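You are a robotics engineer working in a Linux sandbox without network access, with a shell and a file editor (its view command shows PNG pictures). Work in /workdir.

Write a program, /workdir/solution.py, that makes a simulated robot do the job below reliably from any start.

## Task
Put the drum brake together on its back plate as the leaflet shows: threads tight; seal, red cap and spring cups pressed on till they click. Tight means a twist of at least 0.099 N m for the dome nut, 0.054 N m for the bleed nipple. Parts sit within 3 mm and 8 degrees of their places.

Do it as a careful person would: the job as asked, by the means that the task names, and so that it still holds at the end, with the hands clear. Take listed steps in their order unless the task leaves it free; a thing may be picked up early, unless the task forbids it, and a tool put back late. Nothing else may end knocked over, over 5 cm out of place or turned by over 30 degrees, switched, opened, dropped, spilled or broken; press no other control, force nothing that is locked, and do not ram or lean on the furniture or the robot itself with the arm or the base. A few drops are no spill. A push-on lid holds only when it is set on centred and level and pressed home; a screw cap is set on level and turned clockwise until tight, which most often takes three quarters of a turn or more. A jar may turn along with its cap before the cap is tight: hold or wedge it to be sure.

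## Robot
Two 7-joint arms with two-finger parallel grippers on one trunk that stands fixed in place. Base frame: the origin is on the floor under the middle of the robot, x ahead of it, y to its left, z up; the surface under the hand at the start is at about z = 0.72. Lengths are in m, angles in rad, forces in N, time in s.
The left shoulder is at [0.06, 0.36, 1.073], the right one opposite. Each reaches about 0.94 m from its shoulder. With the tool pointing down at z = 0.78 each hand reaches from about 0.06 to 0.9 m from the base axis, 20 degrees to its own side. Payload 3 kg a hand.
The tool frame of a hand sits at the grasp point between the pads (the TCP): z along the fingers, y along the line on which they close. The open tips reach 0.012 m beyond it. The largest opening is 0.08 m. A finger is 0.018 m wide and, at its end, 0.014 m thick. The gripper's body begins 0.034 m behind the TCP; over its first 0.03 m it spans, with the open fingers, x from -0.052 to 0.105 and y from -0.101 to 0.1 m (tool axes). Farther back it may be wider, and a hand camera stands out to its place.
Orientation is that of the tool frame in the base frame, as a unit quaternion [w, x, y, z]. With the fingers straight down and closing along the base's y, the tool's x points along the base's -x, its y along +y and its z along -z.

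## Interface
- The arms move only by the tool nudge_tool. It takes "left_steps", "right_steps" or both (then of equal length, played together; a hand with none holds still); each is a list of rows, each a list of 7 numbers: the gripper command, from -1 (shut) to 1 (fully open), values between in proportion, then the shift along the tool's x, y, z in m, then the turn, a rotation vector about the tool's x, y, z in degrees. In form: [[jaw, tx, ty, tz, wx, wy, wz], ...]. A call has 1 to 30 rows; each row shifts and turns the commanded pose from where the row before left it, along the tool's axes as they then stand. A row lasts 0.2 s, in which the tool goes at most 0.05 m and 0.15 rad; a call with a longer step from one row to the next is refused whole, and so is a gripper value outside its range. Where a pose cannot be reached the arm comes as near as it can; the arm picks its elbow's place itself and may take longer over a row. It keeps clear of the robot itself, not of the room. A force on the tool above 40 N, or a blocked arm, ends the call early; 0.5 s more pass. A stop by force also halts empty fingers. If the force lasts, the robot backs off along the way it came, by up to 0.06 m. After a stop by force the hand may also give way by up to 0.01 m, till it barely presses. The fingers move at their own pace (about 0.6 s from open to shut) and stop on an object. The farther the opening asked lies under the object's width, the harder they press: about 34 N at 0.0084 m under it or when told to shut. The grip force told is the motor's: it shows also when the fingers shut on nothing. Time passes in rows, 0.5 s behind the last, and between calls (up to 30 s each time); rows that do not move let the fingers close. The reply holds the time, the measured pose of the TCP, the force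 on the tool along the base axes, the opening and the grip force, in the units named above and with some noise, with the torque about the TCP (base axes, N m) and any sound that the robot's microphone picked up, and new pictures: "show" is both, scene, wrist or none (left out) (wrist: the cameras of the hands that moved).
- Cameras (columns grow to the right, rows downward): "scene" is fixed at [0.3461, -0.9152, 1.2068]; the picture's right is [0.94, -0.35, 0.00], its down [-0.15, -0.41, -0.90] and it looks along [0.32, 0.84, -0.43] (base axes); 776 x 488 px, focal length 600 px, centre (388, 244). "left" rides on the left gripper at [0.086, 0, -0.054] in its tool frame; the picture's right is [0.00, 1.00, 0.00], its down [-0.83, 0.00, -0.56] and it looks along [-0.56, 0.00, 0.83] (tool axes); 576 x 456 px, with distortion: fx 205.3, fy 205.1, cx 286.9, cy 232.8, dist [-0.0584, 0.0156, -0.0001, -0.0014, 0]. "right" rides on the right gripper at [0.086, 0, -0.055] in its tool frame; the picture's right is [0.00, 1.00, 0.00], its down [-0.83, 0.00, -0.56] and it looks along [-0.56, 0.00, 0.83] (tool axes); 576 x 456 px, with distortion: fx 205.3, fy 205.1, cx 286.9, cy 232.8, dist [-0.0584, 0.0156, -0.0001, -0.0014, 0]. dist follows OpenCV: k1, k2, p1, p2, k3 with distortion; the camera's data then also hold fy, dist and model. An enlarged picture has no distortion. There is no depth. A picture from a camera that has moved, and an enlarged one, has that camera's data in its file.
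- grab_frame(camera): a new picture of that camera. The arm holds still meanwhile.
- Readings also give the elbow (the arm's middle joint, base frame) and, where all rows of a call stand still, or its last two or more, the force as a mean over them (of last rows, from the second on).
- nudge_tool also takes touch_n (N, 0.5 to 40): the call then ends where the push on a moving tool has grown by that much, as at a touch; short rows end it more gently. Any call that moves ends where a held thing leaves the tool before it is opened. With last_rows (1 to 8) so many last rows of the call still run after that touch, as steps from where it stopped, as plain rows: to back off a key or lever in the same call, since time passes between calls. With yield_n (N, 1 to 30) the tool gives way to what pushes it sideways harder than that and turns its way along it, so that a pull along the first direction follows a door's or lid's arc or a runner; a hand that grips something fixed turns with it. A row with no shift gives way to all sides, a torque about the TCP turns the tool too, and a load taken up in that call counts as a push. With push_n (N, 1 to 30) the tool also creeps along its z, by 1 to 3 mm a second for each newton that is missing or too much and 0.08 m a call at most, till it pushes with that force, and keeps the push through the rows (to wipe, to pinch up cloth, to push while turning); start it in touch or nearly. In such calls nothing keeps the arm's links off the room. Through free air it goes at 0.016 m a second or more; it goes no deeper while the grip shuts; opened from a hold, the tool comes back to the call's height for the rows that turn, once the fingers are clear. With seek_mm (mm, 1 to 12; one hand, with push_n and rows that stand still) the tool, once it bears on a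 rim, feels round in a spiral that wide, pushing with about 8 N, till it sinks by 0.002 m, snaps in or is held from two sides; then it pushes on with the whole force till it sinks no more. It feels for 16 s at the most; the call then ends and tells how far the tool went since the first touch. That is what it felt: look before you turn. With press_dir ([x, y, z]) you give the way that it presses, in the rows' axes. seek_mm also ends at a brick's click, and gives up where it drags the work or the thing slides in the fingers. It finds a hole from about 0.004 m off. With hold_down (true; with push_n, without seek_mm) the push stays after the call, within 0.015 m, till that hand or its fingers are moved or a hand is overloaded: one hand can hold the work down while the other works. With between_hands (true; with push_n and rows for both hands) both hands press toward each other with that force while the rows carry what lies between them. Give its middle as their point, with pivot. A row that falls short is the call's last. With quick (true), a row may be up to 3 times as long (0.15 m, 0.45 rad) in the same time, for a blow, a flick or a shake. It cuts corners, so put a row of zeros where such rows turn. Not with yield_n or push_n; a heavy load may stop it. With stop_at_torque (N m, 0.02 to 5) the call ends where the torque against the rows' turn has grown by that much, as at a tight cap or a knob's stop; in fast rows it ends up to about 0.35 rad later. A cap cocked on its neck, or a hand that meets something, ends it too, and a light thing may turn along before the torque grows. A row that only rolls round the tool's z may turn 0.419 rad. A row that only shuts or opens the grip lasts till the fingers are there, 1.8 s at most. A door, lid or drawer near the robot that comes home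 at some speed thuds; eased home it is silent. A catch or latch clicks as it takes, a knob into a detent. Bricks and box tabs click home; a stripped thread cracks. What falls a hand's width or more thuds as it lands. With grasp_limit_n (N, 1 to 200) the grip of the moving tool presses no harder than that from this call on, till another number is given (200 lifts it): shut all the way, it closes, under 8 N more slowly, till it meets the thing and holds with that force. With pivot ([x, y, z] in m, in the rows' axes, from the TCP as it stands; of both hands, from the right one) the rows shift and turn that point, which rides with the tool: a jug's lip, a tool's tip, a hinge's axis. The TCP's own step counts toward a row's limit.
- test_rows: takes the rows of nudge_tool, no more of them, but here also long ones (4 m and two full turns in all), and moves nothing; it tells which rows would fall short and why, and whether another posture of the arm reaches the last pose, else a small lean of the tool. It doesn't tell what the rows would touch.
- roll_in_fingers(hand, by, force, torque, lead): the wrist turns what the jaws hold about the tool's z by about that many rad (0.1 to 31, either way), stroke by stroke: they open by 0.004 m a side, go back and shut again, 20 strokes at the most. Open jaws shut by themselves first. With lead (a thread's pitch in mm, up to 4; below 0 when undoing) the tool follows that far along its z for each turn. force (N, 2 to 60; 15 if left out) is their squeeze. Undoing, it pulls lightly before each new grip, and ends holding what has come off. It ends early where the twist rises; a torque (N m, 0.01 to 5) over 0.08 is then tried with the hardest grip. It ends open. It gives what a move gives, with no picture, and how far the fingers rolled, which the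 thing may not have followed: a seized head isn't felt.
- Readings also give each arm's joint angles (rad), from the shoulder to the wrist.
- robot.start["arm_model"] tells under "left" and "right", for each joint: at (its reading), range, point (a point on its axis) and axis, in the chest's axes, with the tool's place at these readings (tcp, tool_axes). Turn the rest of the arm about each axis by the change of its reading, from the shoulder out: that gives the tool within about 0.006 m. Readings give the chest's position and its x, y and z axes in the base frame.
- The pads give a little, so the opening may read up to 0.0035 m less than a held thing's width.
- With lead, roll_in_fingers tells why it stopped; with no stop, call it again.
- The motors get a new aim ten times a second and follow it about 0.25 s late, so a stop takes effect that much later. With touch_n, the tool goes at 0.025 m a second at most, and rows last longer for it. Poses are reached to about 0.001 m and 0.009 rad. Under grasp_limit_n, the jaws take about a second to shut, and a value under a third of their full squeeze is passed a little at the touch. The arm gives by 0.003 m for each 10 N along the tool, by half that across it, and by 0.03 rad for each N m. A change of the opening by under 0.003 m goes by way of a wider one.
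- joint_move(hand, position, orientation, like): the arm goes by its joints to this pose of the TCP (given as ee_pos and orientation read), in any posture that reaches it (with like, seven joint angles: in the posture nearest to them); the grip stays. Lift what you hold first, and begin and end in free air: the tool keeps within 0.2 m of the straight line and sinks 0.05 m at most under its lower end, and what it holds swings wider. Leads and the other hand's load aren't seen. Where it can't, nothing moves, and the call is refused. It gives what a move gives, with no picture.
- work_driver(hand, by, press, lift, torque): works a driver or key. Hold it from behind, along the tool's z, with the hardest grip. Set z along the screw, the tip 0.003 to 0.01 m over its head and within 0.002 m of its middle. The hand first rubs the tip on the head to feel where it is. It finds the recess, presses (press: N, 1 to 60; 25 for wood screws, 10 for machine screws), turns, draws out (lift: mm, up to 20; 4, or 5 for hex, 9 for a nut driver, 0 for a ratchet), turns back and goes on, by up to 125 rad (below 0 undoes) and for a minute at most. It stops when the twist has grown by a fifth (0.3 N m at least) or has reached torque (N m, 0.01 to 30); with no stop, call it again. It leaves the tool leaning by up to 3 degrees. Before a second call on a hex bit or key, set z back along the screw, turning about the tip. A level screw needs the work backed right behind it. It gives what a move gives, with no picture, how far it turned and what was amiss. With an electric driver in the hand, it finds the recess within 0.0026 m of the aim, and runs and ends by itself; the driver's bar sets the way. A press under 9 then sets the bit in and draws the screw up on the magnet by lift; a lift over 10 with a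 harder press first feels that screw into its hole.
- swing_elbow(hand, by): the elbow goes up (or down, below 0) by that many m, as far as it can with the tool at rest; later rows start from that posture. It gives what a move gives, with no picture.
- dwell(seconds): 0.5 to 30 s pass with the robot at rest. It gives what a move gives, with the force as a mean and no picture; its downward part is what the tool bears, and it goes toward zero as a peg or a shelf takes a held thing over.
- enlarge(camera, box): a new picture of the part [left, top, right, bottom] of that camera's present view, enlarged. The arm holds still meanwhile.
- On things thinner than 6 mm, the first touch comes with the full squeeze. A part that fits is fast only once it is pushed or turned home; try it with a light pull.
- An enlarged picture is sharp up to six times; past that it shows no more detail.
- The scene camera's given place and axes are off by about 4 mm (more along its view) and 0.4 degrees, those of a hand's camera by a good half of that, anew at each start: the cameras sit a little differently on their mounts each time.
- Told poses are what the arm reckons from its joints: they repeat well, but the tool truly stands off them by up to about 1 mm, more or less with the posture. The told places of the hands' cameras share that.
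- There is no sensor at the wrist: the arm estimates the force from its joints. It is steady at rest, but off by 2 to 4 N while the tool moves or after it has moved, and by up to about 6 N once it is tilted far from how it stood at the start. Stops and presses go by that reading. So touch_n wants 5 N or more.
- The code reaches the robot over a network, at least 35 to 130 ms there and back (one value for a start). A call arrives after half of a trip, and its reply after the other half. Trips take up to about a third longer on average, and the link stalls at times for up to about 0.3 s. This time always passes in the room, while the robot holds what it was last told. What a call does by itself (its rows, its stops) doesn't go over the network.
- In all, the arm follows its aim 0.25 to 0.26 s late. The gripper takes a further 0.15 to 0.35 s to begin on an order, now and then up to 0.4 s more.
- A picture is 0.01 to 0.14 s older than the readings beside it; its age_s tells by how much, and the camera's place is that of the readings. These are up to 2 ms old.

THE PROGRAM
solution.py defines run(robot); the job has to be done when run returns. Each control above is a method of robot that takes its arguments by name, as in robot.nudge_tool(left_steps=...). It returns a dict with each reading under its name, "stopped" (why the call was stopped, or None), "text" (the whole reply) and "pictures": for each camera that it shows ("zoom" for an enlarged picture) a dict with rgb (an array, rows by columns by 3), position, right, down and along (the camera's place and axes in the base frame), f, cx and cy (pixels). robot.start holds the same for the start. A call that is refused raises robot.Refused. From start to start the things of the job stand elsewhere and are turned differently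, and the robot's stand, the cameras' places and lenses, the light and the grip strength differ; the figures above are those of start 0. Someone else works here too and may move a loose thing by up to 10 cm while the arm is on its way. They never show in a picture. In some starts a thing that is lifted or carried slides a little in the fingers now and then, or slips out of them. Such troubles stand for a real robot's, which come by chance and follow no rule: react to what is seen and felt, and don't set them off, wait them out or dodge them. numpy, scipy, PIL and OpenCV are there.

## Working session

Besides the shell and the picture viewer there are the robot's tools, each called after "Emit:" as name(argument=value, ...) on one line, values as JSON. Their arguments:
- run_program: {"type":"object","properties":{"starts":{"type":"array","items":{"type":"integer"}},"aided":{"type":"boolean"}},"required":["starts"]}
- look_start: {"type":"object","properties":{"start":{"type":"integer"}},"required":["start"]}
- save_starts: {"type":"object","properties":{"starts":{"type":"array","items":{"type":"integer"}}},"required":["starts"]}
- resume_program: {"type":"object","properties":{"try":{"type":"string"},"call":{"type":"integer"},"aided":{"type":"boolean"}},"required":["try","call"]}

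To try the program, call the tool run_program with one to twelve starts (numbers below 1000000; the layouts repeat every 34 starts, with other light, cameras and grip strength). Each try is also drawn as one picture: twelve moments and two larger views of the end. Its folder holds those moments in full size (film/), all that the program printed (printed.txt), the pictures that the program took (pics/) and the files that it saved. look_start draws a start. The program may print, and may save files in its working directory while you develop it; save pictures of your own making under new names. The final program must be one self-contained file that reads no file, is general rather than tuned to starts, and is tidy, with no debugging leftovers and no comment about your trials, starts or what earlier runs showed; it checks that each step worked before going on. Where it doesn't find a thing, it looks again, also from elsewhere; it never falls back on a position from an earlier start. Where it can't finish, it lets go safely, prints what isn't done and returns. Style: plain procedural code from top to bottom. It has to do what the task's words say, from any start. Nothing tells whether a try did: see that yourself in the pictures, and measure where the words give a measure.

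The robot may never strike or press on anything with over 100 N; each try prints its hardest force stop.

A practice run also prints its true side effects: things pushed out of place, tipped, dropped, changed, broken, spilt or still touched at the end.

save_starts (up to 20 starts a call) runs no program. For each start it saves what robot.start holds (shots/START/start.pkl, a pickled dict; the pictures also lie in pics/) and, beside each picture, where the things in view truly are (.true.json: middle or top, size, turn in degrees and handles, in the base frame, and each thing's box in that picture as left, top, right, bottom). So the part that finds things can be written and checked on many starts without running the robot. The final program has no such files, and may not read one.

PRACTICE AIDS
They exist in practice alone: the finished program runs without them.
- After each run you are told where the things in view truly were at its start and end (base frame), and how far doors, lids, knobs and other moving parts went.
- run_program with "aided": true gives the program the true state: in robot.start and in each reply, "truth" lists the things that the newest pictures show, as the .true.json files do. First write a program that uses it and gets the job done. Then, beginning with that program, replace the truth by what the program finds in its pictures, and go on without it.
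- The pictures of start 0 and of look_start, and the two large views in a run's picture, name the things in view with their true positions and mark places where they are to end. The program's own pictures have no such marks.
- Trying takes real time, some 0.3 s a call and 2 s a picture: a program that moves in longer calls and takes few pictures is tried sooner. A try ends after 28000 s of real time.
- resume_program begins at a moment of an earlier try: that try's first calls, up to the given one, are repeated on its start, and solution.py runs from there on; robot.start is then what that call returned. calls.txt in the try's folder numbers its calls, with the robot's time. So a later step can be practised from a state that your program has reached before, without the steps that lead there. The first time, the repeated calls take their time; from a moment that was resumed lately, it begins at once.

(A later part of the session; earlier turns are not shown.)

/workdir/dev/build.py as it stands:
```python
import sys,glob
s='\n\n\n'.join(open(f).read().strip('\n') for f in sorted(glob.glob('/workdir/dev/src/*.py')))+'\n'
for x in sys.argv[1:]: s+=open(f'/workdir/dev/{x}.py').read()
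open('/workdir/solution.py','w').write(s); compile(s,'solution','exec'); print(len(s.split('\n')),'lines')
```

```bash
cd /workdir/dev; python3 build.py; python3 lint.py | grep -v top | head; wc /workdir/solution.py; sed -n 1,480p /workdir/solution.py
```

```text
1965 lines
unused in new_kind {'name', 'finish', 'pitch', 'torque', 'entry', 'click', 'body', 'twins', 'tint', 'grasps', 'socket', 'rests', 'onto', 'seats'}
shadows in new_kind {'grasps'}
 1964 12381 94594 /workdir/solution.py
"""Puts a drum brake together on its back plate, in the order of the leaflet.

The hand cameras map the table, and a model of each part is fitted to close views of it. Each part is then picked up,
lined up over its seat by sight, set on, and pressed till it clicks or turned till it is tight. Every step is checked;
after a setback the things that may have moved are looked for again and the step is repeated.

Lengths are in mm, angles in degrees, and poses are 4 x 4 matrices in the base frame.
"""
from functools import partial
from itertools import product
from types import SimpleNamespace

import cv2
import numpy as np
from scipy.spatial import cKDTree
from scipy.spatial.transform import Rotation

# ---------------------------------------------------------------- poses

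UP = np.array([0.0, 0.0, 1.0])


def shift(x=0.0, y=0.0, z=0.0):
    pose = np.eye(4)
    pose[:3, 3] = x, y, z
    return pose


def turn(x=0.0, y=0.0, z=0.0):
    """The pose that turns by a rotation vector in degrees."""
    pose = np.eye(4)
    pose[:3, :3] = cv2.Rodrigues(np.radians([x, y, z]))[0]
    return pose


def inverse(pose):
    return np.linalg.inv(pose)


def carry(pose, points):
    return np.asarray(points) @ pose[:3, :3].T + pose[:3, 3]


def turn_of(pose):
    return np.degrees(Rotation.from_matrix(pose[:3, :3]).as_rotvec())


def nudged(pose, step):
    """The pose shifted by step[:3] and turned about its own origin by step[3:], in base axes."""
    moved = turn(*step[3:]) @ pose
    moved[:3, 3] = pose[:3, 3] + step[:3]
    return moved


def step_between(pose, goal):
    return np.r_[goal[:3, 3] - pose[:3, 3], turn_of(goal @ inverse(pose))]


def unit(vectors):
    return vectors / (np.linalg.norm(vectors, axis=-1, keepdims=True) + 1e-12)


def length(vector):
    return float(np.linalg.norm(vector))


def bearing(vector):
    return np.degrees(np.arctan2(vector[..., 1], vector[..., 0]))


def angle_between(a, b):
    return np.degrees(np.arccos(np.clip(unit(a) @ unit(b), -1, 1)))


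# ---------------------------------------------------------------- solids

GRAIN = 0.1


def arc(radius, start, end, count, centre=(0, 0)):
    angles = np.radians(np.linspace(start, end, count))
    return np.c_[np.cos(angles), np.sin(angles)] * radius + centre


def circle(radius, centre=(0, 0), sides=24):
    return arc(radius, 0, 360, sides + 1, centre)[:-1]


def section(loops):
    """A raster of the area inside the first loop and outside the others."""
    corner = np.min(loops[0], 0) - 0.5
    columns, rows = np.ceil((np.max(loops[0], 0) + 0.5 - corner) / GRAIN).astype(int)
    raster = np.zeros((rows, columns), np.uint8)
    cv2.fillPoly(raster, [np.round((loop - corner) / GRAIN).astype(np.int32) for loop in loops], 1)
    return cv2.erode(raster, np.ones((3, 3), np.uint8)) > 0, corner


def turned(profile, at=np.eye(4), sides=24):
    """A solid of revolution; the profile lists (radius, height) from the underside round to the top."""
    profile = np.array(profile, float)
    outline = circle(1, sides=sides)
    skin = np.array([np.c_[outline * radius, np.full(sides, height)] for radius, height in profile])
    raster, corner = section([np.r_[[[-0.4, profile[0, 1]]], profile, [[-0.4, profile[-1, 1]]]]])
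    return dict(round=True, skins=[skin], raster=raster, corner=corner, at=at)


def slab(outline, low, high, holes=(), at=np.eye(4)):
    """An outline with holes, drawn up from one height to another."""
    loops = [np.array(loop, float) for loop in (outline, *holes)]
    skins = []
    for index, loop in enumerate(loops):
        if (cv2.contourArea(loop.astype(np.float32), True) > 0) != (index == 0):
            loop = loop[::-1]
        skins.append(np.array([np.c_[loop, np.full(len(loop), height)] for height in (low, high)]))
    raster, corner = section(loops)
    return dict(round=False, skins=skins, raster=raster, corner=corner, at=at)


def block(x0, x1, y0, y1, z0, z1, holes=(), at=np.eye(4)):
    return slab([(x0, y0), (x1, y0), (x1, y1), (x0, y1)], z0, z1, holes, at)


def shape(solids, pitch):
    """A body made of solids, with points every `pitch` along the borders between its facets."""
    borders = []
    for solid in solids:
        corners = np.concatenate([skin.reshape(-1, 3) for skin in solid["skins"]])
        solid["bounds"] = corners.min(0), corners.max(0)
        for skin in solid["skins"]:
            beside = np.roll(skin, -1, 1)
            facets = unit(np.cross(beside[1:] - skin[:-1], skin[1:] - beside[:-1]))
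            lid = np.broadcast_to(UP, facets[:1].shape)
            rings = skin, beside, np.r_[-lid, facets], np.r_[facets, lid]
            ribs = skin[:-1], skin[1:], np.roll(facets, 1, 1), facets
            for lines in rings, ribs:
                start, end, one, other = (part.reshape(-1, 3) for part in lines)
                spans = np.linalg.norm(end - start, axis=1)
                if lines is rings:
                    reach = np.r_[0, np.cumsum(spans)]
                    marks = np.arange(pitch / 2, reach[-1], pitch)
                    which = np.searchsorted(reach, marks) - 1
                    share = (marks - reach[which]) / spans[which]
                else:
                    counts = np.round(spans / pitch).astype(int)
                    which = np.repeat(np.arange(len(spans)), counts)
                    share = (np.arange(len(which)) - (np.cumsum(counts) - counts)[which] + 0.5) / counts[which]
                axes = solid["at"][:3, :3].T
                points = carry(solid["at"], start[which] + (end - start)[which] * share[:, None])
                borders.append([points, unit(end - start)[which] @ axes, one[which] @ axes, other[which] @ axes])
    points, along, one, other = (np.concatenate(column) for column in zip(*borders))
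    body = dict(solids=solids)
    lifted = points + 0.25 * unit(one + other)
    bare = ~inside(body, lifted)
    body.update(points=points[bare], lifted=lifted[bare], along=along[bare], one=one[bare], other=other[bare])
    body["sharp"] = np.sum(one * other, 1)[bare] < 0.87
    body["radius"] = np.linalg.norm(points, axis=1).max()
    skin = np.concatenate([body["points"], *(faces(solid) for solid in solids if not solid["round"])])
    body["cloud"] = skin[np.unique(np.round(skin / max(1.5, 2 * pitch)), axis=0, return_index=True)[1]]
    return body


def faces(solid):
    """Points on the two flat faces of a slab."""
    flat = np.argwhere(solid["raster"][::20, ::20])[:, ::-1] * 20 * GRAIN + solid["corner"]
    return np.concatenate([carry(solid["at"], np.c_[flat, np.full(len(flat), z)]) for _, _, z in solid["bounds"]])


def inside(body, points):
    within = np.zeros(len(points), bool)
    for solid in body["solids"]:
        local = (points - solid["at"][:3, 3]) @ solid["at"][:3, :3]
        low, high = solid["bounds"]
        near = np.flatnonzero((local[:, 2] > low[2] + GRAIN) & (local[:, 2] < high[2] - GRAIN)
                              & (local[:, 0] > low[0]) & (local[:, 0] < high[0])
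                              & (local[:, 1] > low[1]) & (local[:, 1] < high[1]))
        x, y, z = local[near].T
        flat = np.c_[np.hypot(x, y), z] if solid["round"] else np.c_[x, y]
        column, row = np.round((flat - solid["corner"]) / GRAIN).astype(int).T
        within[near] |= solid["raster"][row, np.minimum(column, solid["raster"].shape[1] - 1)]
    return within


# ---------------------------------------------------------------- the parts

TABLE = 720.0
DOWN = turn(y=180)
TIP = 12.0
STUDS = [(-21, -63), (21, -63)]
PINS = [(-66, 0), (66, 0)]
BOARD_TOP, PLATE_FLOOR, PLATE_RADIUS = 9.0, 21.0, 98.0

PLATE = shape([
    turned([(20, 0), (20, 17.2)], sides=8),
    turned([(97.9, 17.2), (97.9, 26.8), (94, 26.8), (94, 17.2)], sides=36),
    slab(circle(96, sides=36), 17.2, PLATE_FLOOR, [circle(3.5, (x, 64)) for x in (-12, 12)]),
    turned([(30, 21), (30, 30.1), (29.1, 31), (22.9, 31), (22, 30.1), (22, 25.6), (12, 25.6), (12, 21)], sides=32),
    *[turned([(2.4, 21), (2.4, 57.3), (1.7, 58)], shift(*pin), 16) for pin in PINS],
    *[turned([(7.9, 21), (7.9, 33.6), (4.8, 33.6), (4.8, 40), (4, 41), (4, 47), (3.2, 47.8)], shift(*stud))
      for stud in STUDS]], 1.0)

SPRING_BOARD = shape([
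    block(-124, 124, -89, 89, 0, BOARD_TOP), block(57, 101, 49, 71, 9, 19), block(-11, 1, 53.5, 65.5, 9, 19),
    block(59, 107, -2, 6, 9, 19),
    *[turned([(3.3, 9), (3.3, 14)], shift(x, y), 12) for x in (-93, -31) for y in (0, -59)],
    *[turned([(4.5, 9), (4.5, 15)], shift(x, -59), 12) for x in (31, 93)]], 2.0)

SHOE_BOARD = shape([block(-139, 139, -94.5, 94.5, 0, BOARD_TOP),
                    *[block(99, 117, y - 9, y + 9, 9, 23, [circle(3.4, (108, y))]) for y in (-52, 52)]], 2.0)

SEAL = shape([turned([(20.9, -6), (21.7, -5.2), (21.7, 5.2), (20.9, 6), (18.7, 6), (17.9, 5.2), (17.9, 0.6),
                      (12.9, 0.5), (12.9, -5.3), (13.2, -6)], sides=32)], 0.8)

BARREL_END = [(12.9, 21.7), (11.9, 21.7), (11.9, 26), (7.9, 31), (5, 31), (5, 34)]
CYLINDER = shape([
    turned([(r, -z) for r, z in BARREL_END[::-1]] + BARREL_END, shift(z=3) @ turn(y=90)),
    turned([(8, 3), (8, 21.2), (7.2, 22), (4.1, 22), (3.3, 21.2), (3.3, 8)]),
    block(-19.6, 19.6, -10.8, 10.8, -13.7, -2),
    *[turned([(2, -22), (2.8, -21.2), (2.8, -13.7)], shift(x), 16) for x in (-12, 12)]], 0.7)

NIPPLE = shape([turned([(2.4, -11.5), (3, -10.9), (3, -5.8)]), slab(circle(6.95, sides=6), -5.8, 1.6),
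                turned([(5.8, 1), (5.8, 2.5), (3.5, 2.5), (3.5, 10.5), (2.5, 11.5)])], 0.35)

CAP = shape([turned([(0.1, 4), (3.65, 4), (3.65, -6.65), (4, -7), (6.05, -7), (6.4, -6.65), (6.4, 5), (4.1, 7)])], 0.35)

NUT = shape([slab(circle(8.15, sides=6), -8.5, 0.8),
             turned([(6.8, 0.4), (6.8, 1.9), (6.27, 1.9), (5.55, 4.8), (3.2, 7), (0.2, 8.5)])], 0.35)

SPRING = shape([turned([*arc(0.92, -90, 0, 5, (5.64, -6)), *arc(0.92, 0, 180, 9, (5.64, 6)),
                        *arc(0.92, 180, 270, 5, (5.64, -6))])], 0.35)

CUP = shape([turned([(8.65, -4), (9, -3.65), (9, 3.65), (8.65, 4), (7.9, 4), (7.55, 3.65), (7.55, -1.8),
                     (3.3, -1.8), (2.7, -2.4), (2.7, -4)])], 0.4)

LINK = shape([slab([*arc(9.85, -90, 0, 6, (22.85, -1.05)), *arc(9.85, 0, 90, 6, (22.85, 1.05)),
                    *arc(5.2, 90, 180, 6, (-27.45, 5.7)), *arc(5.2, 180, 270, 6, (-27.45, -5.7))],
                   -1.9, 1.9, [circle(5.68, (x, 0)) for x in (-21, 21)])], 0.6)

SHOE_HUB = shift(-46, 3)
SHOE = shape([
    slab([(41.5, -67.5), (23.9, -76.3), (12.3, -73.9), (7.5, -63.1), (12.3, -54.2), (35, -38.8), (49.8, -16.1),
          (50.7, 13), (36.1, 38.2), (36.2, 70.4), *arc(80, 54.8, -48.1, 14)],
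         -2, 2, [circle(5.75, STUDS[1]), circle(3.43, PINS[1]), circle(3.43, (52.1, 34.1))], SHOE_HUB),
    slab([*arc(79.43, -48.1, 54.8, 20), *arc(81.05, 54.8, -48.1, 20)], -14.75, 14.75, at=SHOE_HUB),
    slab([*arc(81.05, -46, 52.7, 20), *arc(84.97, 52.7, -46, 20)], -14.6, 14.6, at=SHOE_HUB)], 1.0)

STRUT = shape([turned([(5, -43.7), (5, 43.7)], turn(y=90)), turned([(9.8, -2.05), (9.8, 2.05)], turn(y=90)),
               *[block(41.3, 60, -5.8, 5.8, -4.8, -1.7, at=turn(z=end)) for end in (0, 180)],
               *[turned([(2.2, -13), (2.9, -12.3), (2.9, -4.8)], shift(x), 16) for x in (-52.1, 52.1)]], 0.7)


def finger_solids(at):
    """One finger, with the face of its pad at y = 0."""
    side = [(8.8, -5.5), *arc(4.4, 0, 90, 5, (4.4, 7.5)), *arc(4.4, 90, 180, 5, (-4.4, 7.5)), (-8.8, -5.5)]
    shank = [(7.62, 0), (15.47, 0), (25.43, -17), (17.7, -17)]
    return [slab(side, -9.37, 0, at=at @ turn(x=90)), slab(side, -14.26, -9.37, at=at @ turn(x=90)),
            *[slab(shank, low, high, at=at @ shift(8.8 * s, 0, -5.7) @ turn(y=-4.5 * s) @ turn(z=90) @ turn(x=90))
              for s, low, high in ((1, -12, 0), (-1, 0, 12))]]


FINGER = shape(finger_solids(np.eye(4)), 0.8)
OPEN_FINGERS = shape([solid for side in (0, 180) for solid in finger_solids(turn(z=side) @ shift(y=39.85))], 0.4)

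# The hand behind the fingertips, with some room around it: x, y and z ranges in the tool frame.
HAND_BOXES = np.array([(-26, 26, -106, 106, -62, -30), (-36, 36, -108, 108, -110, -62),
                       (-56, -30, -30, 30, -105, -56), (78, 98, -18, 18, -70, -43), (70, 112, -18, 18, -95, -56),
                       (-65, 85, -65, 65, -260, -95)], float).reshape(-1, 3, 2)
BOX_CORNERS = np.array([corner for box in HAND_BOXES for corner in product(*box)])
TIP_CORNERS = np.array([(x, y, z) for x, z in ((4.4, 12), (7.5, 10.6), (8.8, 7.5)) for y in (0, 14.3)])


def pinch(x=0.0, y=0.0, z=0.0, yaw=0.0):
    """A place to grip from above; the jaws close along y once it is turned by the yaw."""
    return shift(x, y, z) @ turn(z=yaw) @ DOWN


def grasps(place, width, bites, asides=(0,), cost=0.0, gives=3.5):
    """Poses of the tool in a part's frame, at every lean about the line on which the jaws close.

    bites: how far the tips reach past the place. asides: how far it may lie off the middle of the pads.
    gives: by how much the opening may fall below the width while the part is held.
    """
    return [SimpleNamespace(pose=place @ turn(y=lean) @ shift(aside, 0, bite - TIP), width=width, least=width - gives,
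                            cost=cost + rank + abs(aside) / 4)
            for lean in range(-180, 180, 10) for rank, bite in enumerate(bites) for aside in asides]


def small_grasps(heights, widths, bites, end_to_end):
    """Grasps across a small round or six-sided part, and by its two ends for when it lies."""
    across = [grasps(pinch(z=height, yaw=30 * corners), width, bites, (0, -2.5, 2.5), rank + 2 * corners)
              for rank, height in enumerate(heights) for corners, width in enumerate(widths)]
    return sum(across, grasps(turn(x=90), end_to_end, [2], cost=4))


def shoe_grasps():
    """Grasps across the lining, and across the web for when the shoe stands on its lining."""
    lining = [grasps(SHOE_HUB @ turn(z=angle) @ turn(x=side) @ pinch(82.2, 0, 9, yaw), 5.6, [5.5], cost=cost)
              for angle, cost in ((-14, 0.2), (-24, 0.6), (14, 1), (-39, 5), (32, 5), (46, 6))
              for side in (0, 180) for yaw in (90, 270)]
    web = [grasps(SHOE_HUB @ shift(*spot) @ turn(x=side), 4, [4], cost=6)
           for spot in ((20, -63), (41, 50), (38, -43)) for side in (90, 270)]
    return sum(lining + web, [])


def spins(count):
    return [turn(z=angle) for angle in np.arange(count) * 360 / count]


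def new_kind(name, body, tint, twins, grasps=(), seats=(), entry=0, onto=None, socket=None, click=False, torque=None,
             pitch=None, rests=(np.eye(4),), finish=None):
    """What is known about a kind of thing.

    tint, finish: its looks. twins: turns that leave it the same. seats: its places in the plate's frame.
    entry: how far above the seat it meets its mate. onto, socket: the part that it goes into, if not the plate,
    and where. click, torque, pitch: how it is made fast. rests: the ways in which it lies, the handiest first.
    """
    return SimpleNamespace(**locals(), stencils={})


GREY, WOOD, TRAY_BLUE = (-0.018, -0.033), (0.06, 0.08), (-0.055, -0.08)
ROUND = spins(24)
ENDS_AND_SIDE = [turn(x=roll) for roll in (0, 90, 180)]

BACK_PLATE = new_kind("back plate", PLATE, GREY, spins(1),
                      [grasp for spin in ROUND for grasp in grasps(spin @ pinch(z=26), 60, [3])])
BOARDS = [new_kind("spring board", SPRING_BOARD, WOOD, spins(1)), new_kind("shoe board", SHOE_BOARD, WOOD, spins(1))]

# The parts, in the order of the leaflet.
STEPS = [
    new_kind("hub seal", SEAL, (0.3, 0.045), ROUND,
             grasps(pinch(0, 19.2, 4.6), 4.8, [3]) + grasps(pinch(), 42, [2.5, 1], (0, -2.5, 2.5), 14, gives=26)
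             + grasps(shift(y=16) @ turn(x=90), 12, [2], cost=14, gives=9),
             seats=[shift(z=32.3)], entry=4.8, click=True, rests=ENDS_AND_SIDE),
    new_kind("wheel cylinder", CYLINDER, GREY, spins(2),
             grasps(pinch(z=3), 26, [7, 4]) + grasps(pinch(z=3, yaw=90), 68, [6, 3], cost=3),
             seats=[shift(0, 64, 35.5)], entry=8.3, rests=[turn(x=roll) for roll in (0, 83, 180)], finish="dark"),
    new_kind("bleed nipple", NIPPLE, (0.01, 0.005), spins(6), small_grasps([-1.5, 0.5], [12, 13.9], [2.8, 1.5], 23),
             seats=[shift(0, 64, 64.1)], entry=4.9, onto=CYLINDER, socket=(0, 0, 22), torque=0.054, pitch=0.7,
             rests=ENDS_AND_SIDE[:2], finish="shiny"),
    new_kind("dust cap", CAP, (0.48, 0), ROUND, small_grasps([0, 2.5], [12.8], [5, 3.5, 2], 14),
             seats=[shift(0, 64, 73.5)], entry=9, onto=CYLINDER, socket=(0, 0, 22), click=True, rests=ENDS_AND_SIDE),
    new_kind("brake shoe", SHOE, GREY, spins(1), shoe_grasps(),
             seats=[shift(z=36.4) @ turn(y=side) @ inverse(SHOE_HUB) for side in (0, 180)], entry=24.2,
             rests=[turn(y=roll) for roll in (0, 90, 180)]),
    new_kind("anchor link", LINK, GREY, [np.eye(4), turn(x=180)],
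             [grasp for end in (0, 180) for grasp in grasps(pinch(yaw=end), 22, [4, 1.2, 0.5], (0, -15, 15))],
             seats=[shift(0, -63, 40.5)], entry=10),
    new_kind("dome nut", NUT, (0.08, 0.2), spins(6), small_grasps([-3.5, -1], [14, 16.3], [3.5, 2], 17),
             seats=[shift(*stud, 50.8) for stud in STUDS], entry=6.1, torque=0.099, pitch=1.0, rests=ENDS_AND_SIDE[:2]),
    new_kind("adjuster strut", STRUT, (0.06, 0.19), spins(2), grasps(pinch(yaw=90), 4, [-5.5]),
             seats=[shift(0, 34.1, 43.2)], entry=8.2, onto=SHOE, socket=carry(SHOE_HUB, (52.1, 34.1, 0)),
             rests=[turn(x=roll) for roll in (0, 50, 100, 140, 180)]),
    new_kind("steady spring", SPRING, (-0.09, -0.27), [spin @ turn(y=end) for spin in ROUND for end in (0, 180)],
             small_grasps([1, 3.5], [13], [4, 2.3], 14),
             seats=[shift(*pin, 45.4) for pin in PINS], entry=19.6, rests=ENDS_AND_SIDE[:2]),
    new_kind("spring cup", CUP, GREY, ROUND, small_grasps([0], [18], [3, 1.8], 8),
             seats=[shift(*pin, 56) for pin in PINS], entry=6, click=True, rests=ENDS_AND_SIDE)]

# The order in which things are looked for: the large and plain ones first, as they explain away false leads.
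SEARCH_ORDER = [BACK_PLATE, *BOARDS, *(STEPS[index] for index in (4, 5, 7, 1, 0, 8, 3, 9, 6, 2))]


# ---------------------------------------------------------------- fitting shapes to pictures

SIGHT = np.cumsum(np.minimum(0.3 * 1.15 ** np.arange(56), 2.0))
FAINT = 0.3


def project(view, points):
    """Pixels and depths of points in the base frame."""
    local = (points - view["pose"][:3, 3]) @ view["pose"][:3, :3]
    depth = np.maximum(local[..., 2], 1.0)
    return local[..., :2] / depth[..., None] * view["f"] + view["centre"], depth


def in_picture(view, pixels, border=3):
    rows, columns = view["image"].shape[:2]
    return np.all((pixels > border) & (pixels < (columns - border - 1, rows - border - 1)), -1)


def hidden(body, pose, points, eye):
    """Which points the body hides from the eye."""
    points, eye = carry(inverse(pose), points), carry(inverse(pose), eye)
    rays = unit(eye - points)
    ahead = -np.sum(points * rays, 1)
    half_chord = np.sqrt(np.maximum(body["radius"] ** 2 - np.sum(points ** 2, 1) + ahead ** 2, 0))
    near = np.flatnonzero((half_chord > 0) & (ahead + half_chord > 0))
    reach = np.maximum(ahead - half_chord, 0)[near, None] + SIGHT[SIGHT < 2 * body["radius"]]
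    probes = points[near, None] + rays[near, None] * reach[..., None]
    covered = np.zeros(len(points), bool)
    covered[near] = inside(body, probes.reshape(-1, 3)).reshape(reach.shape).any(1)
    return covered


def edges_in_view(body, pose, view, screens=(), most=500):
    """Indices of the body's edge points that the picture shows, and which of them lie on a contour."""
    eye = view["pose"][:3, 3]
    rays = carry(inverse(pose), eye) - body["points"]
    one, other = np.sum(rays * body["one"], 1) > 0, np.sum(rays * body["other"], 1) > 0
    seen = np.flatnonzero((one != other) | (body["sharp"] & one))
    seen = seen[in_picture(view, project(view, carry(pose, body["points"][seen]))[0])]
    seen = seen[np.linspace(0, len(seen) - 1, min(len(seen), most)).astype(int)]
    for screen, place in [(body, pose), *screens]:
        seen = seen[~hidden(screen, place, carry(pose, body["lifted"][seen]), eye)]
    return seen, (one != other)[seen]


def edge_pixels(body, pose, view, seen):
    """Where edge points fall in the picture, the normals there, and how a step of the pose moves them."""
    points = carry(pose, body["points"][seen])
    pixels, depth = project(view, points)
    along = unit(project(view, points + 0.1 * body["along"][seen] @ pose[:3, :3].T)[0] - pixels)
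    normals = np.c_[-along[:, 1], along[:, 0]]
    slant = np.sum(normals * (pixels - view["centre"]), 1)
    by_shift = np.c_[normals * view["f"], -slant] / depth[:, None] @ view["pose"][:3, :3].T
    return pixels, normals, np.c_[by_shift, np.radians(np.cross(points - pose[:3, 3], by_shift))]


def edge_peaks(view, pixels, normals, span):
    """Offsets and strengths of the picture's edges along each normal."""
    offsets = np.arange(-span - 2, span + 3, dtype=float)
    lines = pixels[:, None] + normals[:, None] * offsets[:, None]
    colour = 0
    for aside in -2, 0, 2:
        where = (lines + aside * normals[:, None, ::-1] * (1, -1)).astype(np.float32)
        colour = colour + cv2.remap(view["image"], where, None, cv2.INTER_LINEAR, borderMode=cv2.BORDER_REPLICATE)
    slope = np.linalg.norm(colour[:, 2:] - colour[:, :-2], axis=2) / 6
    before, here, after = slope[:, :-2], slope[:, 1:-1], slope[:, 2:]
    fine = np.clip(0.5 * (after - before) / np.maximum(2 * here - before - after, 1e-6), -0.5, 0.5)
    strength = here ** 2 / (here ** 2 + FAINT ** 2) * ((here >= before) & (here > after))
    return offsets[2:-2] + fine, strength


def fit(body, pose, views, give, search=2.0, screens=(), belief=None):
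    """Moves the pose till the body's edges lie on those of the pictures.

    `give` is how far the pose may stray from `belief` (a shift and a turn in base axes, or their
    covariance), `search` how far from its edges to look. Returns the pose and the share of edges met.
    """
    belief = pose if belief is None else belief
    stiffness = np.linalg.inv(np.diag(np.square(give)) if np.ndim(give) == 1 else give)
    met = 0.0
    for widths in ([search, search * 0.7, search * 0.5, search * 0.35], [search * 0.3, search * 0.2, 0.15], [0.1] * 3):
        rows = []
        for view in views:
            seen, contour = edges_in_view(body, pose, view, [*screens, *view["screens"]])
            if len(seen) > 5:
                pixels, normals, effect = edge_pixels(body, pose, view, seen)
                scale = view["f"] / project(view, pose[:3, 3])[1]
                offsets, strength = edge_peaks(view, pixels, normals, int(min(2.5 * widths[0] * scale + 3, 50)))
                rows.append((effect, offsets, strength, np.where(contour, 1.0, 0.5), scale))
        if not rows:
            return pose, 0.0
        step, pull = np.zeros(6), step_between(pose, belief)
        for width in np.repeat(widths, 2):
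            matrix, vector, shares = stiffness.copy(), stiffness @ pull, []
            for effect, offsets, strength, worth, scale in rows:
                blur = max(width * scale, 0.8)
                votes = strength * np.exp(-0.5 * ((offsets - (effect @ step)[:, None]) / blur) ** 2)
                total = votes.sum(1) + 1e-9
                weight = worth * total / (total + 0.15) / (0.7 * blur) ** 2 * min(1, 60 / len(worth))
                matrix += effect.T @ (effect * weight[:, None])
                vector += effect.T @ (weight * np.sum(votes * offsets, 1) / total)
                shares.append((votes.max(1) @ worth, worth.sum()))
            step = np.linalg.solve(matrix, vector)
            met = np.divide(*np.sum(shares, 0))
        pose = nudged(pose, step)
    return pose, met


def developed(rgb):
    """The picture as smooth floats, with the shadows opened up."""
    return cv2.GaussianBlur(np.sqrt(rgb.astype(np.float32) + 6), (0, 0), 0.7)


def edge_field(image, blur, faint=FAINT):
    """Edges as vectors of twice their angle, so that both signs of contrast count alike."""
    across, down = (cv2.Sobel(image, cv2.CV_32F, *way, scale=1 / 8) for way in ((1, 0), (0, 1)))
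    xx, yy, xy = (np.einsum("ijk,ijk->ij", a, b) for a, b in ((across, across), (down, down), (across, down)))
    return cv2.GaussianBlur(np.dstack([xx - yy, 2 * xy]) / (xx + yy + faint ** 2)[..., None], (0, 0), blur)
```

```bash
sed -n 480,960p /workdir/solution.py
```

```text
def doubled(normals):
    return np.stack([normals[..., 0] ** 2 - normals[..., 1] ** 2, 2 * normals[..., 0] * normals[..., 1]], -1)


def agreement(body, poses, views, blur, screens=()):
    """How well the edges agree with the pictures, for each of many poses that look alike."""
    middle = poses[len(poses) // 2]
    scores = np.zeros(len(poses))
    for view in views:
        seen, _ = edges_in_view(body, middle, view, [*screens, *view["screens"]], 120)
        width = max(round(blur * view["f"] / project(view, middle[:3, 3])[1]), 1)
        if ("field", width) not in view:
            view["field", width] = edge_field(view["image"], width)
        field = view["field", width]
        points = body["points"][seen] @ poses[:, :3, :3].transpose(0, 2, 1) + poses[:, None, :3, 3]
        pixels = project(view, points)[0]
        along = unit(project(view, points + body["along"][seen] @ poses[:, :3, :3].transpose(0, 2, 1))[0] - pixels)
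        column, row = np.clip(np.round(pixels), 0, np.array(field.shape[1::-1]) - 1).astype(int).transpose(2, 0, 1)
        matches = -np.sum(field[row, column] * doubled(along), 2) * in_picture(view, pixels)
        scores += matches.sum(1) / (len(seen) + 10)
    return scores


def likeliest(body, poses, views, blur, count, screens=()):
    poses = np.array(poses)
    return list(poses[np.argsort(-agreement(body, poses, views, blur, screens))[:count]])


# ---------------------------------------------------------------- arms and cameras

HANDS = ("left", "right")
SIDE = {"left": 1, "right": -1}
STRETCH, FOLDED = 719.0, 280.0
CAMERA = shift(85.6, 0, -54.8) @ turn(y=-34.21) @ turn(z=90)


class Setback(Exception):
    """A step did not go as meant."""


class Cornered(Setback):
    """The fingers have no way to a thing."""


def lose(thing, how="is not where it should be"):
    """Gives up the step, so that the thing is looked for anew."""
    thing.missing = True
    raise Setback(f"the {thing.kind.name} {how}")


def order(job, control, **arguments):
    """Calls the robot, keeps its readings, and notes clicks and a part that slips out."""
    try:
        reply = getattr(job.robot, control)(**arguments)
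    except job.robot.Refused as refusal:
        raise Setback(f"the robot refused a move: {refusal}")
    job.now.update(reply)
    sounds = [entry for entry in reply["text"].splitlines() if entry.startswith("heard")]
    job.clicked |= any("snap" in sound or "click" in sound for sound in sounds)
    held = job.held
    if held and ("held thing left" in (reply["stopped"] or "") or opening(job, held.hand) < held.least):
        job.held, held.thing.pose = None, tool(job, held.hand) @ held.place
        lose(held.thing, "has slipped out")
    return reply


def tool(job, hand):
    pose = shift(*np.multiply(job.now[hand + "_ee_pos"], 1000))
    pose[:3, :3] = Rotation.from_quat(np.roll(job.now[hand + "_orientation"], -1)).as_matrix()
    return pose


def opening(job, hand):
    return 1000 * job.now[hand + "_grip_width"]


def from_shoulder(hand, pose):
    return pose[..., :3, 3] - (60, 360 * SIDE[hand], 1073)


def slack(hand, pose):
    """How much farther the arm could stretch at these poses of the tool."""
    axis = pose[..., :3, 2]
    flange = from_shoulder(hand, pose) - 207 * axis
    axial = np.sum(flange * axis, -1)
    return STRETCH - np.hypot(np.linalg.norm(flange - axial[..., None] * axis, axis=-1) - 88, axial)


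def attitude(hand, pose):
    """Splits the tool's orientation into a heading and a lean in its own axes; also gives the wrist's twist."""
    up = pose[..., 2, :3]
    lean = unit(np.cross(UP, up)) * np.degrees(np.arccos(np.clip(-up[..., 2:], -1, 1)))
    heading = np.degrees(np.arctan2(-pose[..., 1, 0] - pose[..., 0, 1], pose[..., 1, 1] - pose[..., 0, 0]))
    middle = bearing(from_shoulder(hand, pose)) - 45 * SIDE[hand]
    twist = (heading - middle + 180) % 360 - 180
    return middle + twist, lean, twist


def posed(position, heading, lean=(0, 0, 0)):
    return shift(*position) @ turn(z=heading) @ DOWN @ turn(*lean)


def follow(job, hand, path, **options):
    """Plays the tool through the poses, a row each, till they end or a call is stopped."""
    steps = [inverse(a) @ b for a, b in zip([tool(job, hand), *path], path)]
    rows = [np.r_[step[:3, 3] / 1000, turn_of(step)] for step in steps]
    for first in range(0, len(rows), 30):
        reply = play(job, hand, rows[first:first + 30], **options)
        if reply["stopped"] or length(tool(job, hand)[:3, 3] - path[min(first + 30, len(path)) - 1][:3, 3]) > 15:
            break
    return reply


def line(start, goal, pace):
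    step = step_between(start, goal)
    count = int(max(length(step[:3]) / pace, length(step[3:]) / 7)) + 1
    return [nudged(start, step * k / count) for k in range(1, count + 1)]


def glide(job, hand, goal, pace=12, **options):
    return follow(job, hand, line(tool(job, hand), goal, pace), **options)


def arrived(job, hand, goal, within=3):
    step = step_between(tool(job, hand), goal)
    return length(step[:3]) < within and length(step[3:]) < within


def hand_corners(width):
    tips = np.multiply(TIP_CORNERS + (0, width / 2, 0), [[(x, y, 1)] for x in (-1, 1) for y in (-1, 1)])
    return np.r_[tips.reshape(-1, 3), BOX_CORNERS]


def raised(job, hand, pose, height):
    """The pose, lifted if need be till the hand and what it holds are at that height."""
    points = hand_corners(opening(job, hand))
    if job.held and job.held.hand == hand:
        points = np.r_[points, carry(job.held.place, job.held.thing.body["points"])]
    return shift(z=max(0, height - carry(pose, points)[:, 2].min())) @ pose


def safe_height(job):
    return 25 + max([TABLE + 60] + [points[:, 2].max() for points in clouds(job)])


def overhead_path(job, hand, goal):
    """Poses that lead up over everything on the table, across, and down to the goal."""
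    here, height = tool(job, hand), safe_height(job)
    start, end = raised(job, hand, here, height), raised(job, hand, goal, height)
    (heading, lean, _), (new_heading, new_lean, _) = attitude(hand, start), attitude(hand, end)
    swing = abs(new_heading - heading) + length(new_lean - lean)
    count = int(1.25 * max(length(end[:3, 3] - start[:3, 3]) / 40, swing / 8)) + 2
    speeds = np.minimum(np.minimum(np.arange(count), np.arange(count)[::-1]) + 1, 1 + count / 6)
    across = [posed(start[:3, 3] + (end - start)[:3, 3] * share, heading + (new_heading - heading) * share,
                    lean + (new_lean - lean) * share) for share in np.cumsum(speeds) / speeds.sum()]
    across = [raised(job, hand, pose, height) for pose in across]
    across = [pose for a, b in zip([start, *across], across) for pose in line(a, b, 45)]
    return line(here, start, 20) + across + line(end, goal, 20)


def travel(job, hand, goal):
    """Takes the tool to the goal, once the other arm is out of the way."""
    if job.busy not in (None, hand):
        travel(job, job.busy, parking(job.busy))
    job.busy = hand
    for attempt in range(4):
        if attempt == 2:
            renew_posture(job, hand)
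        if follow(job, hand, overhead_path(job, hand, goal))["stopped"]:
            raise Setback(f"the {hand} arm was stopped on its way: {job.now['stopped']}")
        if abs(job.now[hand + "_joint angles"][2]) > 1:
            order(job, "swing_elbow", hand=hand, by=0.3)
        if arrived(job, hand, goal):
            return
    raise Setback(f"the {hand} arm does not get there")


def renew_posture(job, hand):
    """Unwinds an arm that has come to the end of a joint, high over the table."""
    goal = posed((560, 360 * SIDE[hand], 1040), 0)
    follow(job, hand, overhead_path(job, hand, goal))
    order(job, "joint_move", hand=hand, position=(goal[:3, 3] / 1000).tolist(), orientation=[0.0, 0.0, 1.0, 0.0],
          like=[0.0, 0.0, 0.0, 2.1, 0.0, 1.0, 0.0])


def parking(hand):
    return posed((380, 500 * SIDE[hand], 1000), 0)


def home_in(job, hand, goal):
    """Sinks to the goal in short steps and corrects with each; that way the joints settle best."""
    for _ in range(12):
        here = tool(job, hand)
        error = step_between(here, goal)
        if error[2] > -0.7:
            return
        step = error * (0.7 if length(error[:2]) < 1 else 1)
        step[2] = max(error[2], -2.5)
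        if follow(job, hand, line(here, nudged(here, step), 1.4))["stopped"]:
            raise Setback(f"the {hand} hand was stopped: {job.now['stopped']}")


def descend(job, hand, depth, pace, touch):
    return glide(job, hand, shift(z=-depth) @ tool(job, hand), pace, touch_n=touch)


def ascend(job, hand, height, pace=6):
    return glide(job, hand, shift(z=height) @ tool(job, hand), pace)


def play(job, hand, rows, **options):
    """Plays rows of shifts in m and turns in degrees, with the jaws as they are."""
    return order(job, "nudge_tool", **{hand + "_steps": [[job.jaw[hand], *map(float, row)] for row in rows]}, **options)


def pushing(job, hand, force):
    """The options of a move that pushes straight down with this force all along."""
    return dict(push_n=force, press_dir=(-tool(job, hand)[2, :3]).tolist())


def press(job, hand, force, **options):
    """Pushes straight down with this force, then eases off."""
    play(job, hand, np.zeros((8, 6)), **pushing(job, hand, force), **options)
    play(job, hand, [np.r_[tool(job, hand)[2, :3] * 0.0002 * force, 0, 0, 0]])


def set_jaws(job, hand, width, squeeze=200):
    job.jaw[hand] = float(np.clip(width / 40 - 1, -1, 1))
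    if play(job, hand, np.zeros((1, 6)), grasp_limit_n=squeeze)["stopped"]:
        play(job, hand, np.zeros((1, 6)))


def look(job, hand, point, size):
    """An enlarged picture, about `size` high, round a point in the base frame, without the hand's body at its foot."""
    lens = job.robot.start["pictures"][hand]
    rows, columns = lens["rgb"].shape[:2]
    local = carry(inverse(tool(job, hand) @ job.camera[hand]), point)
    depth = max(local[2], 20)
    corners = (local[:2] + np.array([[-1.0], [1.0]]) * size / 2 * np.array([columns / rows, 1])) / depth
    corners /= 1 + 0.035 * np.sum(np.square(corners.mean(0)))
    low, high = corners * lens["f"] + (lens["cx"], lens["cy"])
    half = np.clip((high - low) / 2, (columns / 12, rows / 12), (columns / 2, rows / 2))
    middle = np.clip((low + high) / 2, half, (columns, rows) - half)
    box = [int(v) for v in (*(middle - half), *(middle + half))]
    picture = order(job, "enlarge", camera=hand, box=box)["pictures"]["zoom"]
    here = tool(job, hand)
    fingers = [(FINGER, here @ turn(z=side) @ shift(y=opening(job, hand) / 2)) for side in (0, 180)]
    rgb = picture["rgb"][:max(int(picture["cy"] + 0.76 * picture["f"]), 20)]
    return dict(rgb=rgb, image=developed(rgb), pose=here @ job.camera[hand], f=picture["f"],
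                centre=np.array([picture["cx"], picture["cy"]]) - 0.5, screens=fingers, hand=hand)


def calibrate(job, hand):
    """Finds how the camera really sits on its mount, from where it sees the open fingers."""
    here = tool(job, hand)
    views = [look(job, hand, carry(here, (0, y, 0)), 42) for y in (47, -47)]
    for view in views:
        view.update(pose=job.camera[hand], screens=[])
    give = [5, 5, 5, 0.2, 0.2, 0.2]
    tries = [shift(0.53 * up - 0.85 * far, y, 0.85 * up + 0.53 * far)
             for far in range(-12, 13, 2) for y in np.arange(-5, 5.1, 0.7) for up in np.arange(-5, 5.1, 0.7)]
    fits = [fit(OPEN_FINGERS, pose, views, give, 1.0, belief=np.eye(4))
            for pose in likeliest(OPEN_FINGERS, tries, views, 0.5, 5)]
    pose, met = max(fits, key=lambda found: found[1])
    if met > 0.4:
        job.camera[hand] = inverse(pose) @ job.camera[hand]
    return met > 0.4


# ---------------------------------------------------------------- choosing grips

SHUT_HAND = hand_corners(0)
TIGHTEST = 0.7


def loose(job, kind):
    return [thing for thing in job.things if thing.kind is kind and thing.seat is None]


def others(job, but=None):
    """The things that are known to lie on the table or the plate."""
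    held = job.held and job.held.thing
    return [thing for thing in job.things if not (thing is but or thing is held or thing.missing)]


def clouds(job, but=None):
    return [carry(thing.pose, thing.body["cloud"]) for thing in others(job, but)]


def obstacles(job, point, but):
    """Points on everything that a hand at this point could touch."""
    points = np.concatenate([np.empty((0, 3)), *clouds(job, but)])
    away = np.linalg.norm(points[:, :2] - point[:2], axis=1)
    return points[(away < 220) & (points[:, 2] > max(TABLE + 2, point[2] - 60))]


def gap(values, low, high):
    return np.maximum(np.maximum(low - values, values - high), 0)


def clearance(pose, points, shut, wide):
    """How near the hand comes to the points and the table while its jaws move between two openings."""
    corners = carry(pose, hand_corners(wide))[:, 2]
    local = carry(inverse(pose), points[points[:, 2] > corners.min() - 6])
    local[:, 1] = abs(local[:, 1])
    tips = local[(abs(local[:, 0]) < 16) & (local[:, 2] > -36)]
    x, y, z = tips.T
    pads = np.hypot(gap(np.hypot(gap(x, -4.4, 4.4), gap(z, -1.1, 7.6)), 0, 4.4), gap(y, shut / 2, wide / 2 + 14.3))
    nearest = min(pads.min(initial=6), corners.min() - TABLE)
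    shanks = np.array([((-9.5, 9.5), (shut / 2 + inner, wide / 2 + outer), span)
                       for inner, outer, span in ((7.6, 20.5, (-14, -5.5)), (12.5, 27, (-30, -14)))])
    for near, boxes in (tips, shanks), (local[local[:, 2] < -24], HAND_BOXES):
        if nearest < 0.3:
            break
        gaps = gap(near[:, None], boxes[:, :, 0], boxes[:, :, 1])
        nearest = min(nearest, np.sqrt(np.sum(gaps ** 2, 2).min(initial=36)))
    return nearest


def room(pose, points, shut, wide):
    """The clearance at the pose and, for a leaning hand, on its way straight down to there."""
    nearest = clearance(pose, points, shut, wide)
    if pose[2, 2] > -0.995 and nearest > 0.3:
        passed = points[np.linalg.norm(points[:, :2] - pose[:2, 3], axis=1) < wide / 2 + 25]
        swept = np.concatenate([passed - depth * UP for depth in range(5, 26, 5)])
        nearest = min(nearest, clearance(pose, swept, wide, wide))
    return nearest


def strain(hand, poses, spare):
    """How awkward poses are for the arm; infinite where they are out of reach or on the table."""
    reserve = slack(hand, poses) - spare
    _, lean, twist = attitude(hand, poses)
    lowest = poses[..., 2, 3] + (poses[..., 2, :3] @ SHUT_HAND.T).min(-1)
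    possible = (poses[..., 2, 2] < -0.46) & (abs(poses[..., 2, 1]) < 0.69) & (abs(twist) < 165)
    cost = abs(lean) @ (1 / 4, 1 / 10, 0) + (twist / 110) ** 4 + abs(twist) / 200 + np.maximum(0, 50 - reserve) / 25
    return np.where(possible & (reserve > 0) & (lowest > TABLE + 1), cost, np.inf)


def shunned(job, hand, pose):
    """A cost for poses like those that went wrong before."""
    steps = [(step_between(pose, failure.pose), 6 if failure.hand == hand else 3) for failure in job.failures]
    return sum(cost for step, cost in steps if length(step[:3]) < 20 and length(step[3:]) < 20)


def cramped(space):
    return max(0, 4 - space) * 0.6 + 4 * max(0, 1.2 - space) if space > TIGHTEST else np.inf


def landing(job, hold, goals, spare):
    """The best of these poses for the held thing, with its cost."""
    poses = np.array(goals) @ inverse(hold.place)
    strains = strain(hold.hand, poses, spare)
    points = np.empty((0, 3)) if hold.thing is job.plate else obstacles(job, goals[0][:3, 3], hold.thing)
    least, best = np.inf, None
    for index in np.argsort(strains):
        if strains[index] >= least:
            break
        cost = strains[index] + cramped(room(poses[index], points, hold.width, hold.width + 6))
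        cost += shunned(job, hold.hand, poses[index])
        if cost < least:
            least, best = cost, goals[index]
    return least, best


def reachable_grasps(kind, start, goals, spare, hands):
    """Grasps that an arm reaches at the start and at a goal, each with the least that it can cost, cheapest first."""
    places = np.array([grasp.pose for grasp in kind.grasps])
    options = []
    for hand in hands:
        picks = strain(hand, start @ np.array(kind.twins)[:, None] @ places, 8) + [grasp.cost for grasp in kind.grasps]
        usable = np.flatnonzero(picks.min(0) < np.inf)
        for index, put in zip(usable, strain(hand, np.array(goals)[:, None] @ places[usable], spare).min(0)):
            options += [(pick + put, pick, hand, kind.grasps[index], twin)
                        for pick, twin in zip(picks[:, index], kind.twins) if pick + put < np.inf]
    return sorted(options, key=lambda option: option[0])


def easiest_opening(hold, points, own):
    """How wide to open the jaws on the way to a hold, between these points and those of the thing, after its cost."""
    options = [(np.inf, 0)]
    for margin, cost in (4.5, 3), (7, 1), (12, 0):
        wide = min(hold.width + margin, 80)
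        cost += cramped(room(hold.pose, points, hold.width, wide))
        if cost == np.inf or clearance(hold.pose, own, hold.width + 4, wide) < 0.3:
            break
        if room(hold.pose, own, wide, wide) > 0.3:
            options.append((cost, wide))
    return min(options)


def best_hold(job, thing, start, goals, spare=25, hands=HANDS, suits=lambda pose: True):
    """The hold that takes the thing from the start to one of the goals most easily, and its cost."""
    points, own = obstacles(job, start[:3, 3], thing), carry(start, thing.body["cloud"])
    least, best, landings = np.inf, None, {}
    for bound, pick, hand, grasp, twin in reachable_grasps(thing.kind, start, goals, spare, hands):
        if bound >= least:
            break
        hold = SimpleNamespace(hand=hand, thing=thing, twin=twin, width=grasp.width, least=grasp.least,
                               pose=start @ twin @ grasp.pose, place=inverse(grasp.pose))
        known = landings.get((hand, id(grasp)), bound - pick)
        if pick + known >= least or not suits(hold.pose):
            continue
        squeeze, hold.wide = easiest_opening(hold, points, own)
        if pick + known + squeeze < least:
            if (hand, id(grasp)) not in landings:
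                landings[hand, id(grasp)] = landing(job, hold, goals, spare)[0]
            cost = pick + squeeze + shunned(job, hand, hold.pose) + landings[hand, id(grasp)]
            if cost < least:
                least, best = cost, hold
    return least, best


# ---------------------------------------------------------------- checking where things are

SURE = 0.4


def top_of(thing):
    return carry(thing.pose, thing.body["cloud"])[:, 2].max()


def lowered(body, pose, floor=TABLE):
    return shift(z=floor - carry(pose, body["points"])[:, 2].min()) @ pose


def nearest_rest(kind, pose):
    """The index of the way of resting that is nearest to the pose, and which way is then up in the part."""
    ups = [(index, rest[2, :3] @ twin[:3, :3]) for index, rest in enumerate(kind.rests) for twin in kind.twins]
    return max(ups, key=lambda up: pose[2, :3] @ up[1])


def at_rest(kind, pose):
    up = pose[:3, :3] @ nearest_rest(kind, pose)[1]
    return nudged(pose, np.r_[0, 0, 0, unit(np.cross(up, UP)) * angle_between(up, UP)])


def settled(kind, pose):
    """The pose, set right on the table or on a board if it is as good as resting there."""
    if not kind.seats:
        return lowered(kind.body, at_rest(kind, pose))
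    if np.radians(length(step_between(pose, at_rest(kind, pose))[3:])) * kind.body["radius"] < 1:
        pose = at_rest(kind, pose)
    floors = [lowered(kind.body, pose, floor) for floor in (TABLE, TABLE + BOARD_TOP)]
    return next((resting for resting in floors if abs(resting[2, 3] - pose[2, 3]) < 2), pose)


def screens_for(job, thing, pose):
    """The other things that may hide a part of the thing in this pose."""
    return [(other.body, other.pose) for other in job.things
            if other is not thing and not other.missing and other.kind.grasps
            and length(other.pose[:3, 3] - pose[:3, 3]) < other.body["radius"] + thing.body["radius"] + 30]


def refit(job, thing, views, give, families):
    """Fits the thing from its believed pose and from the likeliest of each family of other poses."""
    screens = screens_for(job, thing, thing.pose)
    starts = [pose for family in families for pose in likeliest(thing.body, family, views, 0.7, 2, screens)]
    fits = [fit(thing.body, pose, views, give, 1.5, screens) for pose in (thing.pose, *starts)]
    return max(fits, key=lambda found: found[1])


def grid(reach, pitch):
    steps = np.arange(-reach, reach + 0.01, pitch)
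    return [(a, b) for a in steps for b in steps]


def trial_spins(thing):
    """Turns about its own axis that make the thing look different."""
    count = len(thing.kind.twins)
    return [0] if count > 6 else [-20, 0, 20] if count == 6 else [-3, 0, 3]


def screened(job, thing, view):
    """Whether other things hide nearly all of the thing in this view."""
    whole, shown = (len(edges_in_view(thing.body, thing.pose, view, screens)[0])
                    for screens in ((), screens_for(job, thing, thing.pose)))
    return shown < 0.2 * whole
```

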